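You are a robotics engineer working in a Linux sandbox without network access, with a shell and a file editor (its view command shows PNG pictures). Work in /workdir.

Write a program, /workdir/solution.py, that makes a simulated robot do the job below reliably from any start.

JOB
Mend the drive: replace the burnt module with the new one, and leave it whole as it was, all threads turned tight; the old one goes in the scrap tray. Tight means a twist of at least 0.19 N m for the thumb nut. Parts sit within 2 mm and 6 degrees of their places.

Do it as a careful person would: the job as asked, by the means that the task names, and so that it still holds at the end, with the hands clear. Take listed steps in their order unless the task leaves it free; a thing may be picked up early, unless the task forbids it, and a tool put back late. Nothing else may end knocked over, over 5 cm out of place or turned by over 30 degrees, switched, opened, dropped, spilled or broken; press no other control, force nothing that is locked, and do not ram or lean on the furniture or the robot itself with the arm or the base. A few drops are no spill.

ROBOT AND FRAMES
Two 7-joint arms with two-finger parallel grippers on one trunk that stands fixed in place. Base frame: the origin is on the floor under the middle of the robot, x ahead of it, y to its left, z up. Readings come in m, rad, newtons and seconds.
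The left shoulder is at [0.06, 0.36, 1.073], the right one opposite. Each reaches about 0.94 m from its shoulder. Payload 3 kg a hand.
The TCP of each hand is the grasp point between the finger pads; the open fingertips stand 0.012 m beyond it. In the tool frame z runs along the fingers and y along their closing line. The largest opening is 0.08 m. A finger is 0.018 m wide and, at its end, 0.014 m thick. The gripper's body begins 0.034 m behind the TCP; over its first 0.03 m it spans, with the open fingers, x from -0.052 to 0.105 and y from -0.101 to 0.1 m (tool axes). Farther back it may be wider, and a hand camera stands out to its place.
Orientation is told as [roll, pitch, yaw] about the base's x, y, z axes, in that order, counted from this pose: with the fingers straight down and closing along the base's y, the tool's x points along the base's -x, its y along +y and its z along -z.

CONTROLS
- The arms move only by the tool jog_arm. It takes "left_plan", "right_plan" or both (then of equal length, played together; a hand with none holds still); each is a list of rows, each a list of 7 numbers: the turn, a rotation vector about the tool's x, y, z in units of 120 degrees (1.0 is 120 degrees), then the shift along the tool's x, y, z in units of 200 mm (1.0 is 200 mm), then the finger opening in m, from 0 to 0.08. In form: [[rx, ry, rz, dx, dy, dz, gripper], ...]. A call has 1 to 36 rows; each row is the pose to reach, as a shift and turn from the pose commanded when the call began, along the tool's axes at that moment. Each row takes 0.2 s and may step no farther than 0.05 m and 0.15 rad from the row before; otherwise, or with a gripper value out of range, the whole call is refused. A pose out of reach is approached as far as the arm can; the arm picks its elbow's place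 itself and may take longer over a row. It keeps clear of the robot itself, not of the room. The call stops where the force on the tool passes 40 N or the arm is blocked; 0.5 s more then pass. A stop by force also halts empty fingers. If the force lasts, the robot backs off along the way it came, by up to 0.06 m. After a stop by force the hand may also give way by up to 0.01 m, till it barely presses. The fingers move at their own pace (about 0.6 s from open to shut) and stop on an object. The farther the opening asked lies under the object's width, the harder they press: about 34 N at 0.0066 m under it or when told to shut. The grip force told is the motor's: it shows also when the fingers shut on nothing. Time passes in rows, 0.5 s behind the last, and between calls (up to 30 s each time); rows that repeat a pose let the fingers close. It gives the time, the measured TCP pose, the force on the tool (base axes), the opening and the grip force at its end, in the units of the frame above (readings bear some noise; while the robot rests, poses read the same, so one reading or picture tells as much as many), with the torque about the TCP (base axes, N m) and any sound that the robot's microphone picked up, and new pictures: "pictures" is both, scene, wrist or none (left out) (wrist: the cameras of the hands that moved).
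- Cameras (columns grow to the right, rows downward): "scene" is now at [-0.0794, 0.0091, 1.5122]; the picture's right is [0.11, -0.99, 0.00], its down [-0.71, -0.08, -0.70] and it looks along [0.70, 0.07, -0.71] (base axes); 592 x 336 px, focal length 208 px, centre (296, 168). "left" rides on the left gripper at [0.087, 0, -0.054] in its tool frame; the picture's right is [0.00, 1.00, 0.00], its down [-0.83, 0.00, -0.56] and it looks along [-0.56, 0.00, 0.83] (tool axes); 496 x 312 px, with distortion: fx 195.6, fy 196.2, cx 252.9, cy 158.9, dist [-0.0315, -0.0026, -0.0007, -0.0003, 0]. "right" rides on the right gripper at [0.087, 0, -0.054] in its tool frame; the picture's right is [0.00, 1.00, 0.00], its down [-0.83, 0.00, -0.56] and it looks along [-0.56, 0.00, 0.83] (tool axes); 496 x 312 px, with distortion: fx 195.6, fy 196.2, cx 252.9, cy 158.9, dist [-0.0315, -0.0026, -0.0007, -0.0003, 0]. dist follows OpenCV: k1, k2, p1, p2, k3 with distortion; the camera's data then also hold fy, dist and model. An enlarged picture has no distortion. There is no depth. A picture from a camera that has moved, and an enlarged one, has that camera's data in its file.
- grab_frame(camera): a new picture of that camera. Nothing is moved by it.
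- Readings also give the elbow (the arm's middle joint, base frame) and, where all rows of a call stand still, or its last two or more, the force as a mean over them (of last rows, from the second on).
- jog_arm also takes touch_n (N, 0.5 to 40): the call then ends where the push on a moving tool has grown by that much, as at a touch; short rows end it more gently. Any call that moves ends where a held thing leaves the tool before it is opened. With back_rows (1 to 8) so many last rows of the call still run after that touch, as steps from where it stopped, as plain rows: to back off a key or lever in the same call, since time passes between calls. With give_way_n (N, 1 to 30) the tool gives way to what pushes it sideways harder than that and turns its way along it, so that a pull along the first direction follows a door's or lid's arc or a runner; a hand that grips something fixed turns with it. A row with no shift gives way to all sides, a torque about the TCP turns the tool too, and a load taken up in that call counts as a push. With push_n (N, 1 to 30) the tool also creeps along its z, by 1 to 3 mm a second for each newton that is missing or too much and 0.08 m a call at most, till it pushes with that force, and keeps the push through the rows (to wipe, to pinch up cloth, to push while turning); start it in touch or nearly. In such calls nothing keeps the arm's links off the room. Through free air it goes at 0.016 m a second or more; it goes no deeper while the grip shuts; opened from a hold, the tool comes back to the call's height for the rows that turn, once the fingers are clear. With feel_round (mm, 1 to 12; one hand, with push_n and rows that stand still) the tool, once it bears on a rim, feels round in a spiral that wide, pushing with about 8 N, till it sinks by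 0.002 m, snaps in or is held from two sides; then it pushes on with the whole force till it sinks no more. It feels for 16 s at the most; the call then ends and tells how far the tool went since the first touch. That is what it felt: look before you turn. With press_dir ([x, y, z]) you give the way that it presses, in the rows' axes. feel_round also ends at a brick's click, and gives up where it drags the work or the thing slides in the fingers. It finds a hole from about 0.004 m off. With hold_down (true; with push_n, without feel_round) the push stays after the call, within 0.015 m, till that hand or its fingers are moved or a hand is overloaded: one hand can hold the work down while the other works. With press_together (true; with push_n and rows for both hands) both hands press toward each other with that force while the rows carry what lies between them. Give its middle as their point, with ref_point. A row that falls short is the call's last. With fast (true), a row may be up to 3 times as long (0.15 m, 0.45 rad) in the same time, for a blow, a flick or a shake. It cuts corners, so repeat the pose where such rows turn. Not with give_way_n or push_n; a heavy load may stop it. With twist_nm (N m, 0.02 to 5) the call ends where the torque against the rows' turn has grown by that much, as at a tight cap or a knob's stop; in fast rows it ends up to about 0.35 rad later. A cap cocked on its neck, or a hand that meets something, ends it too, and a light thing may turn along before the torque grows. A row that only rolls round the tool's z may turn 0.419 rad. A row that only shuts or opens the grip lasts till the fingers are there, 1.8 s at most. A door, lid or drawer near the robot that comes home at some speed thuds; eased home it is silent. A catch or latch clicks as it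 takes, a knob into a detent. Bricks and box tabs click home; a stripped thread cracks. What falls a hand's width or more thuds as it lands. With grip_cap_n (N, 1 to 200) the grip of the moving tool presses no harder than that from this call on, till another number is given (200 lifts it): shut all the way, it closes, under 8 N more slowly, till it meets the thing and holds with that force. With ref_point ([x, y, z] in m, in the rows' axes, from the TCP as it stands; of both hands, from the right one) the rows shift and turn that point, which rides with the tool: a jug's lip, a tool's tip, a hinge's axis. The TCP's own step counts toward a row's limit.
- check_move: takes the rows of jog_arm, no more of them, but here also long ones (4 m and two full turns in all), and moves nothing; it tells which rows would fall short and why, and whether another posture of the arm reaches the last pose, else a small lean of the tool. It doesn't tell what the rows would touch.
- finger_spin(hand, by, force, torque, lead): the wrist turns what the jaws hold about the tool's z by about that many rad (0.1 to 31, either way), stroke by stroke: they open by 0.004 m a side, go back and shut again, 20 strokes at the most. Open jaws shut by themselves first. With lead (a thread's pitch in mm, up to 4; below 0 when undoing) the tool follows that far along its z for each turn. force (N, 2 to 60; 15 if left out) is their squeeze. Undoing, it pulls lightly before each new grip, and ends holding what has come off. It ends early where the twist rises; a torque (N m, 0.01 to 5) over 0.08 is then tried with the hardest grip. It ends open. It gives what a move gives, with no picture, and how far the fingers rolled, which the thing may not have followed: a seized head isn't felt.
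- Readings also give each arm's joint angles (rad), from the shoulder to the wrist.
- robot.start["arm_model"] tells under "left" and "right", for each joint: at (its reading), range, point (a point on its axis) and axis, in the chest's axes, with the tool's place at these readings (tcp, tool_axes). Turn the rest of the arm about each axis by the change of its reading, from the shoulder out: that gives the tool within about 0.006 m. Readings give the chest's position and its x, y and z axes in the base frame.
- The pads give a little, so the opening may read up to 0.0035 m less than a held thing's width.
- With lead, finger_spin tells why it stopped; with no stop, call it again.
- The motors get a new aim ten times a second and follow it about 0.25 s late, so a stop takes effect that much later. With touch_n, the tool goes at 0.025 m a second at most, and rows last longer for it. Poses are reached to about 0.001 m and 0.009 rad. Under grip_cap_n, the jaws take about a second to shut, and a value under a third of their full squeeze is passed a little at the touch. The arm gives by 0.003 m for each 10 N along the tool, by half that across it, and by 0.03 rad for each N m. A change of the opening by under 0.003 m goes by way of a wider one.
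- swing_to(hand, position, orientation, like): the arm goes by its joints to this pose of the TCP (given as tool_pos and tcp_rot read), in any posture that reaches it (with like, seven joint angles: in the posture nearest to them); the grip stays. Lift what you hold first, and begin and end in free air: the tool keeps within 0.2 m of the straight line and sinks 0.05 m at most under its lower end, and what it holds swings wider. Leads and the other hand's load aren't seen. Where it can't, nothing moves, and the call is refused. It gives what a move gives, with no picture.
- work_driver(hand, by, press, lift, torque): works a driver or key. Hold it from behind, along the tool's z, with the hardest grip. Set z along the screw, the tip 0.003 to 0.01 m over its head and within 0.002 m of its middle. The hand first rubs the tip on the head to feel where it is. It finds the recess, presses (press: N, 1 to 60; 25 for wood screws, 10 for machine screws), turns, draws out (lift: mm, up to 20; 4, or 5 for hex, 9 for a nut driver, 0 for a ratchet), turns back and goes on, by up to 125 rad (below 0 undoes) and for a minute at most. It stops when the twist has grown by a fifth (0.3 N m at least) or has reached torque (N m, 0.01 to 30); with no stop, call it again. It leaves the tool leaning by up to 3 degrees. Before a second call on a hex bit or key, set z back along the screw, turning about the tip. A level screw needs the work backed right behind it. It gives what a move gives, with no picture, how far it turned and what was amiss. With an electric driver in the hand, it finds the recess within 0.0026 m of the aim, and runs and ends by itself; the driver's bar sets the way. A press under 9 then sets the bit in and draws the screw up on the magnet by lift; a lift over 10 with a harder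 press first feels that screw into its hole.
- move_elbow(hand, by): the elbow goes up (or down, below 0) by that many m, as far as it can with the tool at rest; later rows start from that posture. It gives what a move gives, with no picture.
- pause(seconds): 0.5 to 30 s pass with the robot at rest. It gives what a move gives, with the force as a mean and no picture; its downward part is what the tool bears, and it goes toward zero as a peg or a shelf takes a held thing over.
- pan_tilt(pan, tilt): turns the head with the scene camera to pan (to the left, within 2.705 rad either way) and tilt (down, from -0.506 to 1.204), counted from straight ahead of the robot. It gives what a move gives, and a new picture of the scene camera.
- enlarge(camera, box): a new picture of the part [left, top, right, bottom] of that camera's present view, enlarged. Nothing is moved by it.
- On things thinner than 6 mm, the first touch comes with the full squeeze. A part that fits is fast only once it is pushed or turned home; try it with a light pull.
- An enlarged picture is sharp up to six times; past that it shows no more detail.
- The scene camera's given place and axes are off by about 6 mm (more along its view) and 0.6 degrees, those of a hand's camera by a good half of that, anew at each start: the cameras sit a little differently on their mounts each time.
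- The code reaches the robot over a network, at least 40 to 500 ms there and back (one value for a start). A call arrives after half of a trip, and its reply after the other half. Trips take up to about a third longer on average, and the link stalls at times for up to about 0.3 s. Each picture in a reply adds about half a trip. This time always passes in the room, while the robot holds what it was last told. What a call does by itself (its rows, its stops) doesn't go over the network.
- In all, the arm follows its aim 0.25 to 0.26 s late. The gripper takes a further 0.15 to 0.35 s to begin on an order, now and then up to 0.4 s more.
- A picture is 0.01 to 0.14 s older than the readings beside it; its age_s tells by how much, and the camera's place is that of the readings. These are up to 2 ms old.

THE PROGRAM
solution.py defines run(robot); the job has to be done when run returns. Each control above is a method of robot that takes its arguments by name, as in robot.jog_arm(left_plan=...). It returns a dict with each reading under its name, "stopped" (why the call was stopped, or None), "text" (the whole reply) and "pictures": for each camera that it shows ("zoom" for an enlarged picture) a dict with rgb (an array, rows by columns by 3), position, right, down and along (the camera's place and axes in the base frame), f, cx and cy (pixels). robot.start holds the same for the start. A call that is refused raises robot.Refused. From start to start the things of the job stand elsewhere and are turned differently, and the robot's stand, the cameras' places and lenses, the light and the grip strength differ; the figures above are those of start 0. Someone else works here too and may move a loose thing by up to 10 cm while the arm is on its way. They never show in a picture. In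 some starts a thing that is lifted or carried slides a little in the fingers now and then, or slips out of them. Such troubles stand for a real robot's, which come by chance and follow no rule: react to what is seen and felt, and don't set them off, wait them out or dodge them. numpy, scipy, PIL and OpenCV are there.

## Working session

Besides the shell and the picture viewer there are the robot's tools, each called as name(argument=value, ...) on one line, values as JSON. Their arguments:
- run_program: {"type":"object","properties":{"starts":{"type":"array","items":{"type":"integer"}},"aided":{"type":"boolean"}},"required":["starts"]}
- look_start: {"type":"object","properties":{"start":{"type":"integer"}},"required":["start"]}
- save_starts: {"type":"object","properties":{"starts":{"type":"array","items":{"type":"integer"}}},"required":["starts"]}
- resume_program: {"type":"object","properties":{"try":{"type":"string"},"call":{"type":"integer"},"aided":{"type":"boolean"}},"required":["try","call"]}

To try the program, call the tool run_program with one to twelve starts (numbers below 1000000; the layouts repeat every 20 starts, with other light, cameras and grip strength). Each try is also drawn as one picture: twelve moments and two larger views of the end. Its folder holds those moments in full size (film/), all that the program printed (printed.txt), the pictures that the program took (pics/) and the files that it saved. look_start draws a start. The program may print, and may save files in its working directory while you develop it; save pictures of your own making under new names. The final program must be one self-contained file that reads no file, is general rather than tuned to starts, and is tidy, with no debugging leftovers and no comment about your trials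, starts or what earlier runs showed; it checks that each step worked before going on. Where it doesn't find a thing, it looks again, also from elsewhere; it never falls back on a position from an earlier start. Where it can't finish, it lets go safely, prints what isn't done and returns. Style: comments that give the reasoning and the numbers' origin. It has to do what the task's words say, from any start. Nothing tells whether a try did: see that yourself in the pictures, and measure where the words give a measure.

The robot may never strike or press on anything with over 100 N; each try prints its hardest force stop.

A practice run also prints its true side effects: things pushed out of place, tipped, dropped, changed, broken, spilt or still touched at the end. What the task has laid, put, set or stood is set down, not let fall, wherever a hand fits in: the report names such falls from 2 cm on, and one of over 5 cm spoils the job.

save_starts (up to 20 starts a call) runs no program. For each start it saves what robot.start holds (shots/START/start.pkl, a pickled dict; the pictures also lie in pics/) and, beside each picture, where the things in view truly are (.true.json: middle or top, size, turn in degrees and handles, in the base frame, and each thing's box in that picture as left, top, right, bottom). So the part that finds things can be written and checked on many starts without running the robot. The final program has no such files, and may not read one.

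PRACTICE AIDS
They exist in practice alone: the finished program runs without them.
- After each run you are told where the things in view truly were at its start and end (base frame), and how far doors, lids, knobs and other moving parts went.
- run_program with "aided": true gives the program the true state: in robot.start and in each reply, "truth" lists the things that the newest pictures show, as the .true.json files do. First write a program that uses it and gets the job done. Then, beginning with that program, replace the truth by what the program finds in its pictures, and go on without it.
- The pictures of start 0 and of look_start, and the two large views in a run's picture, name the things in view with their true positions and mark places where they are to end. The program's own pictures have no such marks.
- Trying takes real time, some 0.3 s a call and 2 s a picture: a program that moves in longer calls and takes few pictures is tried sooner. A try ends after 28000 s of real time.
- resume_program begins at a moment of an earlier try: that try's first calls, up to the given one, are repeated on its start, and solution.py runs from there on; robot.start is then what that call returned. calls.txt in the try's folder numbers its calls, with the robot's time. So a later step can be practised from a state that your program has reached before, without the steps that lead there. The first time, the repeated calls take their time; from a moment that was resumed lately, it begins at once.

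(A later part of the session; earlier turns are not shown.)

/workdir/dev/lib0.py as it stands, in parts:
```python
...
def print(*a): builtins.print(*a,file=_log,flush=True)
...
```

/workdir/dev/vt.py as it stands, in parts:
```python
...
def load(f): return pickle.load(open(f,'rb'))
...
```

```bash
cd /workdir; cat dev/vt.py dev/t10.py lg.sh mont.py; ls runs | tail -20; cat dev/lib0.py
```

```text
import pickle,numpy as np,cv2,glob,time,sys,json
exec(''.join(open(f).read() for f in sorted(glob.glob('/workdir/src/*.py'))))
def load(f): return pickle.load(open(f,'rb'))
def tpose(T,name,i=0):
    t=[t for t in T if t['name']==name and 'centre' in t][i]
    return standing((t['centre'][0],t['centre'][1],t['foot_top_z'][0]),np.radians(t['yaw']))
def draw(view,bodies,sc=2):
    im=cv2.resize(np.uint8(np.clip(view.rgb*255,0,255))[:,:,::-1],None,fx=sc,fy=sc,interpolation=cv2.INTER_CUBIC)
    P,T=view.edges(bodies)
    if len(P)<2: return im
    o,f=view.nearest_edges(P,view.normals(P,T),0.3*MM)
    for (u,v),w in zip((view.project(P)+0.5)*sc-0.5,f):
        cv2.circle(im,(int(u*16),int(v*16)),14 if sc>1 else 8,(0,255,0) if w>0.4 else (255,0,255),-1,cv2.LINE_AA,4)
    return im
def sheet(ims,cols,out='/workdir/v/a.png'):
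    h=max(i.shape[0] for i in ims); w=max(i.shape[1] for i in ims)
    ims=[cv2.copyMakeBorder(i,0,h-i.shape[0],0,w-i.shape[1],0) for i in ims]
    ims=ims+[ims[0]*0]*(-len(ims)%cols)
    cv2.imwrite(out,np.vstack([np.hstack(ims[i:i+cols]) for i in range(0,len(ims),cols)]))
def whole():
    return [(drive_shape(),frame()),(module_shape(),frame((0,0,.020))),(sink_shape(),frame((0,0,.034))),(fan_shape(),frame((0,0,.058))),(guard_shape(),frame((0,0,.073))),(nut_shape(),frame((.036,0,.083))),(nut_shape(),frame((-.036,0,.083)))]
exec(open('/workdir/dev/vt.py').read())
class Fake: pass
ims=[]
for s in (0,2,3,4,5,6,8,9,14,15,17,19):
    r=Fake(); r.start=load(f'shots/{s}/start.pkl'); job=Job(r); t=time.time()
    mid,yaw=job.find_bench()
    p=load(f'runs/006_start{s}/sur_l.pkl'); v=View(p,frame()); g=v.coloured('green')>0; job.balance=MAT_RGB/np.median(v.rgb[g]*255,0); v=View(p,frame(),job.balance)
    v.hand=[(fingers_shape(.08),v.told@inv(job.offset))]
    job.bench.see_mat([v]); st=load(f'runs/006_start{s}/start.pkl'); TT=st['truth'] if 'truth' in st else st['extra']; out=[]
    for th,n in ((job.drive,'motor drive'),(job.tray,'scrap tray'),(job.plate,'spares plate'),(job.new,'new module')):
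        sc,P=job.search(v,th); T=tpose(TT,n); th.put(job.turned_as_before(th,P))
        out.append('%s %.2f %4.1f %5.1f'%(n[:5],sc,apart(P,T)[0]*1e3,wrap(yaw_of(P)-yaw_of(T),2*np.pi/th.symmetry)/DEG))
    print(s,np.round(mid[:2],2),round(yaw/DEG),' | '.join(out),'%.1fs'%(time.time()-t),flush=True)
    job.bench.see_strangers([v],job.bodies()); R=job.bench.relief(job.bodies(),0)
    im=np.dstack([np.clip((R-BENCH)*1500+(R>BENCH+.001)*60,0,255),job.bench.mat*150,job.bench.top*80]).astype(np.uint8); ims.append(cv2.resize(im.transpose(1,0,2)[::-1,::-1],None,fx=.65,fy=.65))
sheet(ims,4)
#!/bin/bash
sed -e 's/rot \[[^]]*\]//; s/q \[[^]]*\]//; s/stopped in row.*as the tool got/TOUCH/' $1/log.txt | grep -v ^STOPPED
import sys,cv2,numpy as np
out=sys.argv[1]; cols=int(sys.argv[2]); sc=float(sys.argv[3]); fs=sys.argv[4:]
ims=[cv2.imread(f) for f in fs]
ims=[cv2.resize(i,None,fx=sc,fy=sc,interpolation=cv2.INTER_CUBIC if sc>1 else cv2.INTER_AREA) for i in ims]
h=max(i.shape[0] for i in ims); w=max(i.shape[1] for i in ims)
rows=(len(ims)+cols-1)//cols
M=np.zeros((rows*h,cols*w,3),np.uint8)
for k,i in enumerate(ims):
    M[k//cols*h:k//cols*h+i.shape[0],k%cols*w:k%cols*w+i.shape[1]]=i
    cv2.putText(M,fs[k].split('/')[-1][:-4],(k%cols*w+3,k//cols*h+12),0,0.4,(0,255,255),1)
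cv2.imwrite(out,M)
012_start32
012_start33
013_start3
014_start3
015_start3
016_start3
017_start3
018_start3
019_start3
020_start3
021_start3
022_start3
023_start1
023_start2
023_start3
023_start7
024_start10
024_start12
024_start2
024_start3
import numpy as np, cv2, pickle, json, time
from scipy.spatial.transform import Rotation as Rot
R0=np.diag([-1.,1.,-1.])
def rot_of(rpy): return Rot.from_euler('xyz',rpy).as_matrix()@R0
def down(yaw): return rot_of([0,0,yaw])
class Arm:
    def __init__(s,robot,side):
        s.robot=robot; s.side=side; s.last=robot.start
        s.p=np.array(robot.start[side+'_tool_pos']); s.R=rot_of(robot.start[side+'_tcp_rot']); s.g=min(0.08,robot.start[side+'_finger_gap'])
    def meas(s,r=None):
        r=r or s.last
        return np.array(r[s.side+'_tool_pos']),rot_of(r[s.side+'_tcp_rot'])
    def rows(s,p,R,g,step=0.04,astep=0.13,hold=0):
        d=s.R.T@(np.asarray(p)-s.p); rv=Rot.from_matrix(s.R.T@R).as_rotvec()
        n=max(1,int(np.ceil(max(np.linalg.norm(d)/step,np.linalg.norm(rv)/astep))))
        rows=[list(rv*k/n/np.radians(120))+list(d*k/n/0.2)+[g] for k in range(1,n+1)]
        return rows+[rows[-1]]*hold
    def go(s,p=None,R=None,g=None,step=0.04,astep=0.13,hold=0,**kw):
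        p=s.p if p is None else np.asarray(p,float); R=s.R if R is None else R; g=s.g if g is None else g
        rows=s.rows(p,R,g,step,astep,hold)
        if len(rows)>36:
            rv=Rot.from_matrix(s.R.T@R).as_rotvec()
            s.go((s.p+p)/2,s.R@Rot.from_rotvec(rv/2).as_matrix(),g,step,astep)
            return s.go(p,R,g,step,astep,hold,**kw)
        r=s.robot.jog_arm(**{s.side+'_plan':[[float(x) for x in q] for q in rows]},**kw)
        s.last=r; s.g=g
        if r['stopped']:
            print('STOPPED',r['stopped']); s.p,s.R=s.meas()
        else: s.p,s.R=p,R
        return r
    def sync(s,r):
        s.last=r; s.p,s.R=s.meas(); return r
    def show(s,tag=''):
        r=s.last; k=s.side
        print(tag,'t',r['time_s'],'cmd',np.round(s.p,4),'pos',r[k+'_tool_pos'],'rot',r[k+'_tcp_rot'],'F',r[k+'_ft_force'],'T',r[k+'_torque'],'gap',r[k+'_finger_gap'],r[k+'_gripper_force'],'stop',r['stopped'])
def save(name,pic,extra=None):
    cv2.imwrite(name+'.png',np.ascontiguousarray(pic['rgb'][:,:,::-1]))
    pickle.dump(dict(pic,extra=extra),open(name+'.pkl','wb'))
def thing(r,name,i=0):
    T=r['truth']
    if isinstance(T,dict): T=T['things']
    return [t for t in T if t['name']==name and 'centre' in t][i]
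def proj(pic,P):
    q=np.asarray(P,float)-pic['position']; x=(q@pic['right'])/(q@pic['along']); y=(q@pic['down'])/(q@pic['along'])
    if 'dist' in pic:
        k1,k2,p1,p2,k3=pic['dist']; r2=x*x+y*y; k=1+k1*r2+k2*r2*r2
        x,y=x*k+2*p1*x*y+p2*(r2+2*x*x),y*k+p1*(r2+2*y*y)+2*p2*x*y
    return np.array([pic['cx']+pic['f']*x,pic['cy']+pic.get('fy',pic['f'])*y])
CAM_P=np.array([0.087,0,-0.054]); CAM_R=np.array([[0,1,0],[-0.8275,0,-0.5616],[-0.5616,0,0.8275]])
def zoom(arm,P,mag,name):
    p,R=arm.meas()
    pic=dict(position=p+R@CAM_P,right=R@CAM_R[0],down=R@CAM_R[1],along=R@CAM_R[2],f=195.6,cx=252.9,cy=158.9)
    u,v=proj(pic,P); w,h=248/mag,156/mag
    u=np.clip(u,w,496-w); v=np.clip(v,h,312-h)
    r=arm.robot.enlarge(camera=arm.side,box=[int(round(u-w)),int(round(v-h)),int(round(u+w)),int(round(v+h))])
    save(name,r['pictures']['zoom'],dict(p=p,R=R,truth=r.get('truth')))
    return r
def short(r):
    return '\n'.join(l for l in r['text'].split('\n') if not l.startswith(('right_','chest','head','left_elbow')))
def tr(r,names=('motor drive','new module','drive heat sink','drive fan','finger guard','thumb nut','burnt module')):
    for t in r['truth']:
        if t['name'] in names and 'centre' in t: print('   ',t['name'],t['centre'],t['yaw'],t['tilt'],t['foot_top_z'])
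import builtins
_log=open('log.txt','w')
def print(*a): builtins.print(*a,file=_log,flush=True)
def raw(arm,rows,**kw):
    rr=[[float(x) for x in (*(np.array(q[:3])/np.radians(120)),*(np.array(q[3:6])/0.2),q[6])] for q in rows]
    r=arm.robot.jog_arm(**{arm.side+'_plan':rr},**kw); arm.last=r; q=rows[-1]; arm.g=q[6]
    if r['stopped']: arm.p,arm.R=arm.meas()
    else:
        arm.p=arm.p+arm.R@np.array(q[3:6]); arm.R=arm.R@Rot.from_rotvec(q[:3]).as_matrix()
    return r
def roll_rows(a0,a1,z0,z1,g,step=0.41):
    n=int(np.ceil(abs(a1-a0)/step))
    return [[0,0,a0+(a1-a0)*k/n,0,0,z0+(z1-z0)*k/n,g] for k in range(1,n+1)]
def show2(arm,tag=''):
    r=arm.last;k=arm.side
    print(tag,'t',r['time_s'],'err',np.round((np.array(r[k+'_tool_pos'])-arm.p)*1e3,1),'z',r[k+'_tool_pos'][2],'rot',r[k+'_tcp_rot'],'F',r.get(k+'_mean force',r[k+'_ft_force']),'T',r[k+'_torque'],'gap',r[k+'_finger_gap'],r[k+'_gripper_force'],'q',r[k+'_joint angles'],r['stopped'],[l for l in r['text'].split('\n') if 'sound' in l or 'hear' in l])
def yaw_of(R): return np.arctan2(-R[1,0],-R[0,0])
def fine(L,p,R,n=2):
    L.go(p,R,step=0.01,hold=1)
    for k in range(n):
        pm,Rm=L.meas(); e=p-pm
        if np.abs(e).max()<0.0005: break
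        L.go(L.p+e)
def lean(yaw,t): return down(yaw)@Rot.from_rotvec([0,-np.radians(t),0]).as_matrix()
def txt(r): print('      TEXT',[l for l in r['text'].split('\n') if not l.startswith(('right_','left_','left joints','chest','head','time'))])
Z=np.array([0,0,1.])
def flat(p): return np.array([p[0],p[1],0.])
```

View /workdir/v/a.png

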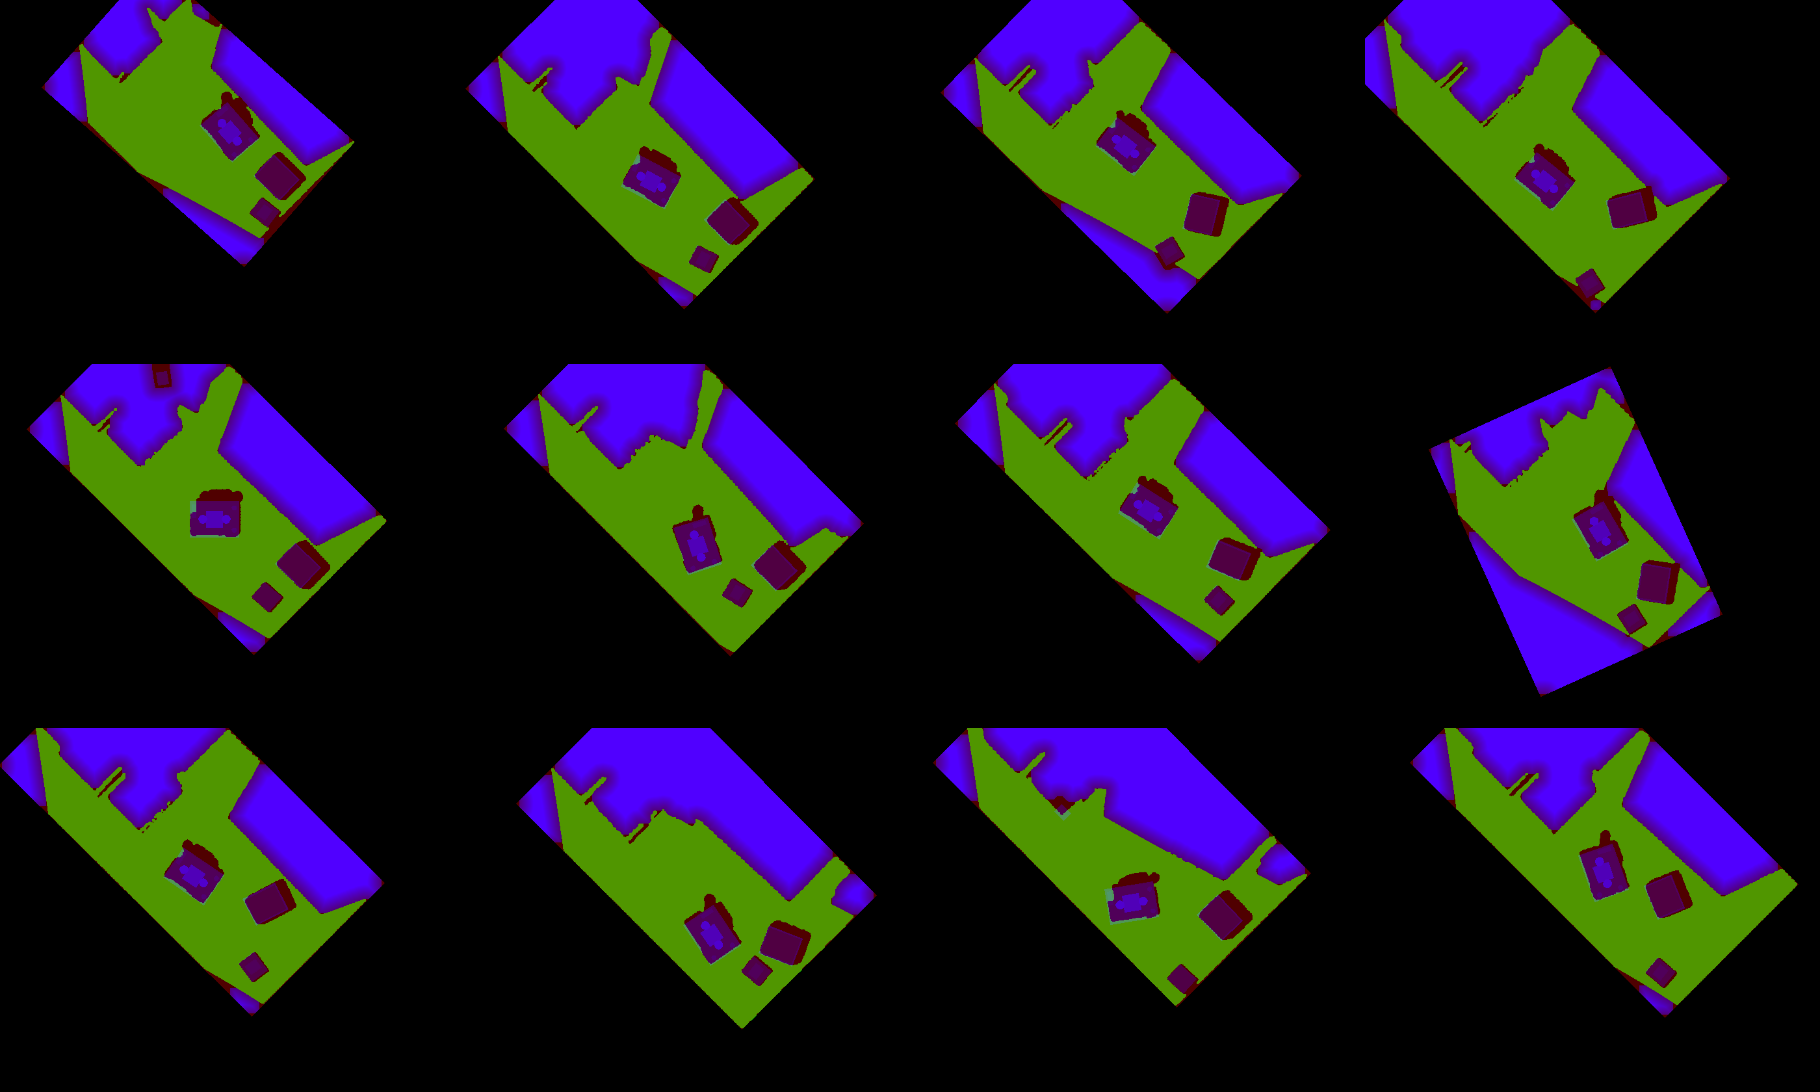

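View /workdir/start0/pics/000_scene.png

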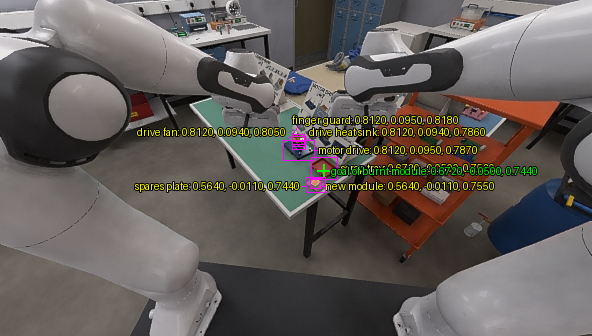

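```bash
cd /workdir; python mont.py v/a.png 2 1.8 runs/006_start5/sur_l.png runs/006_start17/sur_l.png runs/006_start0/sur_l.png runs/006_start15/sur_l.png
```

```text
(no output)
```

View /workdir/v/a.png

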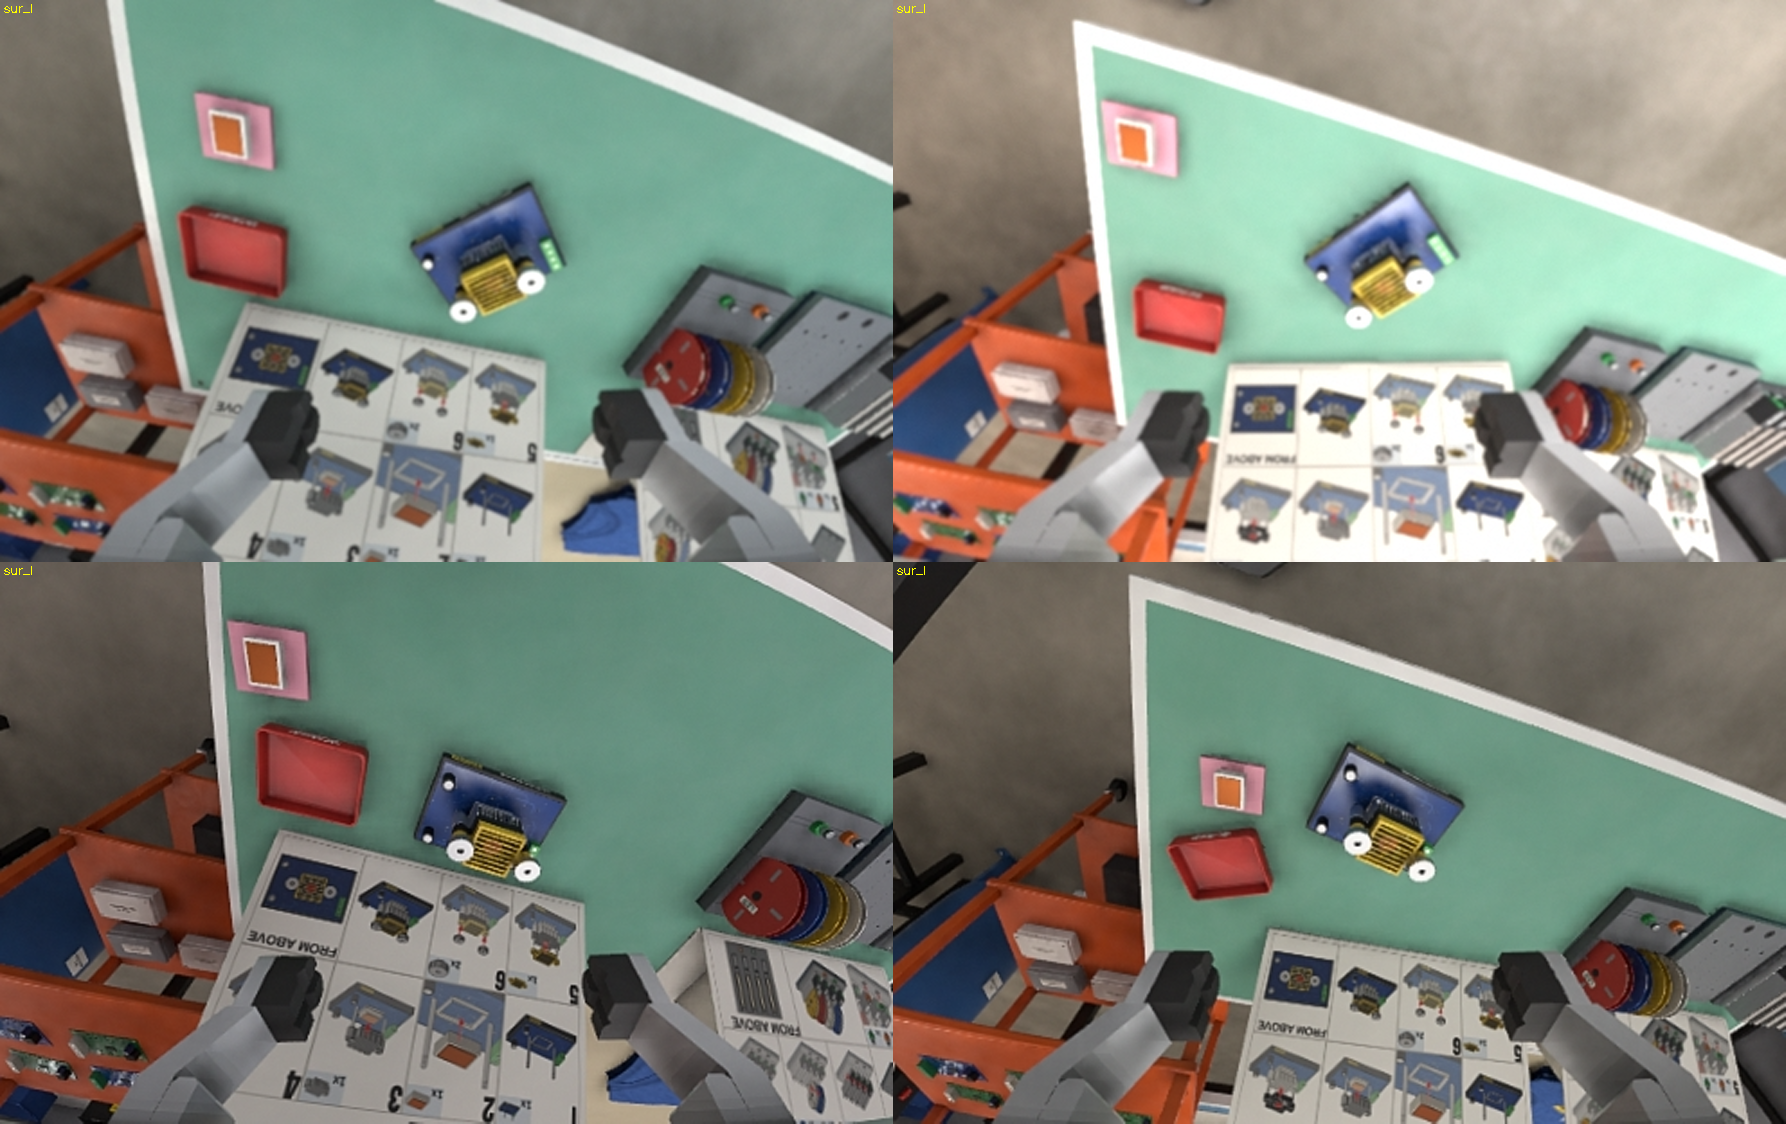

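```bash
cd /workdir; python - <<'E'
import json
t=json.load(open('shots/3/pics/000_left.true.json')) if __import__('os').path.exists('shots/3/pics/000_left.true.json') else None
import glob
print(glob.glob('shots/3/*')+glob.glob('shots/3/pics/*'))
for x in (t['things'] if isinstance(t,dict) and 'things' in t else t): print(x)
E
ls runs/016_start3 runs/017_start3 runs/013_start3 | head -120
```

```text
['shots/3/start.pkl', 'shots/3/pics', 'shots/3/pics/000_scene.png', 'shots/3/pics/000_left.json', 'shots/3/pics/000_left.png', 'shots/3/pics/000_scene.json', 'shots/3/pics/000_scene.true.json', 'shots/3/pics/000_right.true.json', 'shots/3/pics/000_right.png', 'shots/3/pics/000_left.true.json', 'shots/3/pics/000_right.json']
{'name': 'motor drive', 'centre': [0.768, 0.138, 0.787], 'size': [0.15, 0.11, 0.094], 'yaw': -129.0, 'tilt': 0, 'foot_top_z': [0.74, 0.833], 'box': [136, 147, 207, 203]}
{'name': 'new module', 'centre': [0.445, 0.008, 0.755], 'size': [0.04, 0.032, 0.014], 'yaw': -60.0, 'tilt': 0, 'foot_top_z': [0.748, 0.762], 'box': [43, 23, 77, 55]}
{'name': 'drive heat sink', 'centre': [0.768, 0.138, 0.786], 'size': [0.088, 0.05, 0.024], 'yaw': -129.0, 'tilt': 0, 'foot_top_z': [0.774, 0.798], 'box': [149, 172, 184, 197]}
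{'name': 'drive fan', 'centre': [0.768, 0.138, 0.805], 'size': [0.088, 0.05, 0.015], 'yaw': -129.0, 'tilt': 0, 'foot_top_z': [0.798, 0.813], 'box': [146, 178, 181, 202]}
{'name': 'finger guard', 'centre': [0.768, 0.138, 0.818], 'size': [0.088, 0.05, 0.01], 'yaw': -129.0, 'tilt': 0, 'foot_top_z': [0.813, 0.823], 'box': [144, 183, 179, 207]}
{'name': 'thumb nut', 'centre': [0.791, 0.166, 0.83], 'size': [0.026, 0.026, 0.015], 'yaw': -129.0, 'tilt': 0, 'foot_top_z': [0.823, 0.838], 'box': [168, 201, 180, 211]}
{'name': 'thumb nut', 'centre': [0.746, 0.11, 0.83], 'size': [0.026, 0.026, 0.015], 'yaw': -129.0, 'tilt': 0, 'foot_top_z': [0.823, 0.838], 'box': [138, 187, 151, 198]}
{'name': 'scrap tray', 'top': [0.558, -0.093, 0.744], 'size': [0.1, 0.08], 'yaw': 166.0}
{'name': 'scrap tray', 'centre': [0.558, -0.093, 0.752], 'size': [0.11, 0.09, 0.025], 'yaw': 166.0, 'tilt': 0, 'foot_top_z': [0.74, 0.765], 'box': [8, 69, 75, 131]}
{'name': 'spares plate', 'centre': [0.445, 0.008, 0.744], 'size': [0.07, 0.06, 0.008], 'yaw': -150.0, 'tilt': 0, 'foot_top_z': [0.74, 0.748], 'box': [36, 8, 92, 67]}
{'name': 'motor drive leaflet', 'centre': [0.798, -0.119, 0.873], 'size': [0.42, 0.193, 0.265], 'yaw': -135.0, 'tilt': 0, 'foot_top_z': [0.74, 1.005], 'box': [-12, 110, 168, 313]}
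runs/013_start3:
calls.txt
film
film.png
log.txt
o1_after.pkl
o1_after.png
o1_at.pkl
o1_at.png
o1_grip.pkl
o1_grip.png
o1_held.pkl
o1_held.png
o2_after.pkl
o2_after.png
o2_at.pkl
o2_at.png
o2_grip.pkl
o2_grip.png
o2_held.pkl
o2_held.png
pics
printed.txt
solution.py

runs/016_start3:
burnt_held.pkl
burnt_held.png
calls.txt
fan_before.pkl
fan_before.png
fan_held.pkl
fan_held.png
fan_over.pkl
fan_over.png
fan_table.pkl
fan_table.png
film
film.png
guard_before.pkl
guard_before.png
guard_held.pkl
guard_held.png
guard_over.pkl
guard_over.png
guard_table.pkl
guard_table.png
log.txt
new_held.pkl
new_held.png
new_over.pkl
new_over.png
new_table.pkl
new_table.png
nut_before.pkl
nut_before.png
nut_held.pkl
nut_held.png
nut_over.pkl
nut_over.png
nut_table.pkl
nut_table.png
pics
printed.txt
sink_before.pkl
sink_before.png
sink_held.pkl
sink_held.png
sink_over.pkl
sink_over.png
sink_table.pkl
sink_table.png
solution.py
tray.pkl
tray.png

runs/017_start3:
calls.txt
film
film.png
log.txt
pics
printed.txt
s0.pkl
s0.png
s1.pkl
s1.png
s2.pkl
s2.png
s3.pkl
s3.png
s4.pkl
s4.png
s5.pkl
s5.png
s6.pkl
s6.png
s7.pkl
s7.png
s8.pkl
s8.png
solution.py
t0.pkl
t0.png
t1.pkl
t1.png
t2.pkl
t2.png
t3.pkl
t3.png
```

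```bash
cd /workdir; python mont.py v/a.png 3 1.0 runs/016_start3/new_table.png runs/016_start3/new_held.png runs/016_start3/new_over.png runs/016_start3/burnt_held.png runs/016_start3/fan_table.png runs/016_start3/guard_table.png runs/016_start3/sink_table.png runs/016_start3/nut_table.png runs/016_start3/tray.png; python -c "
import cv2; print(cv2.imread('/workdir/v/a.png').shape)"
```

```text
(936, 1488, 3)
```

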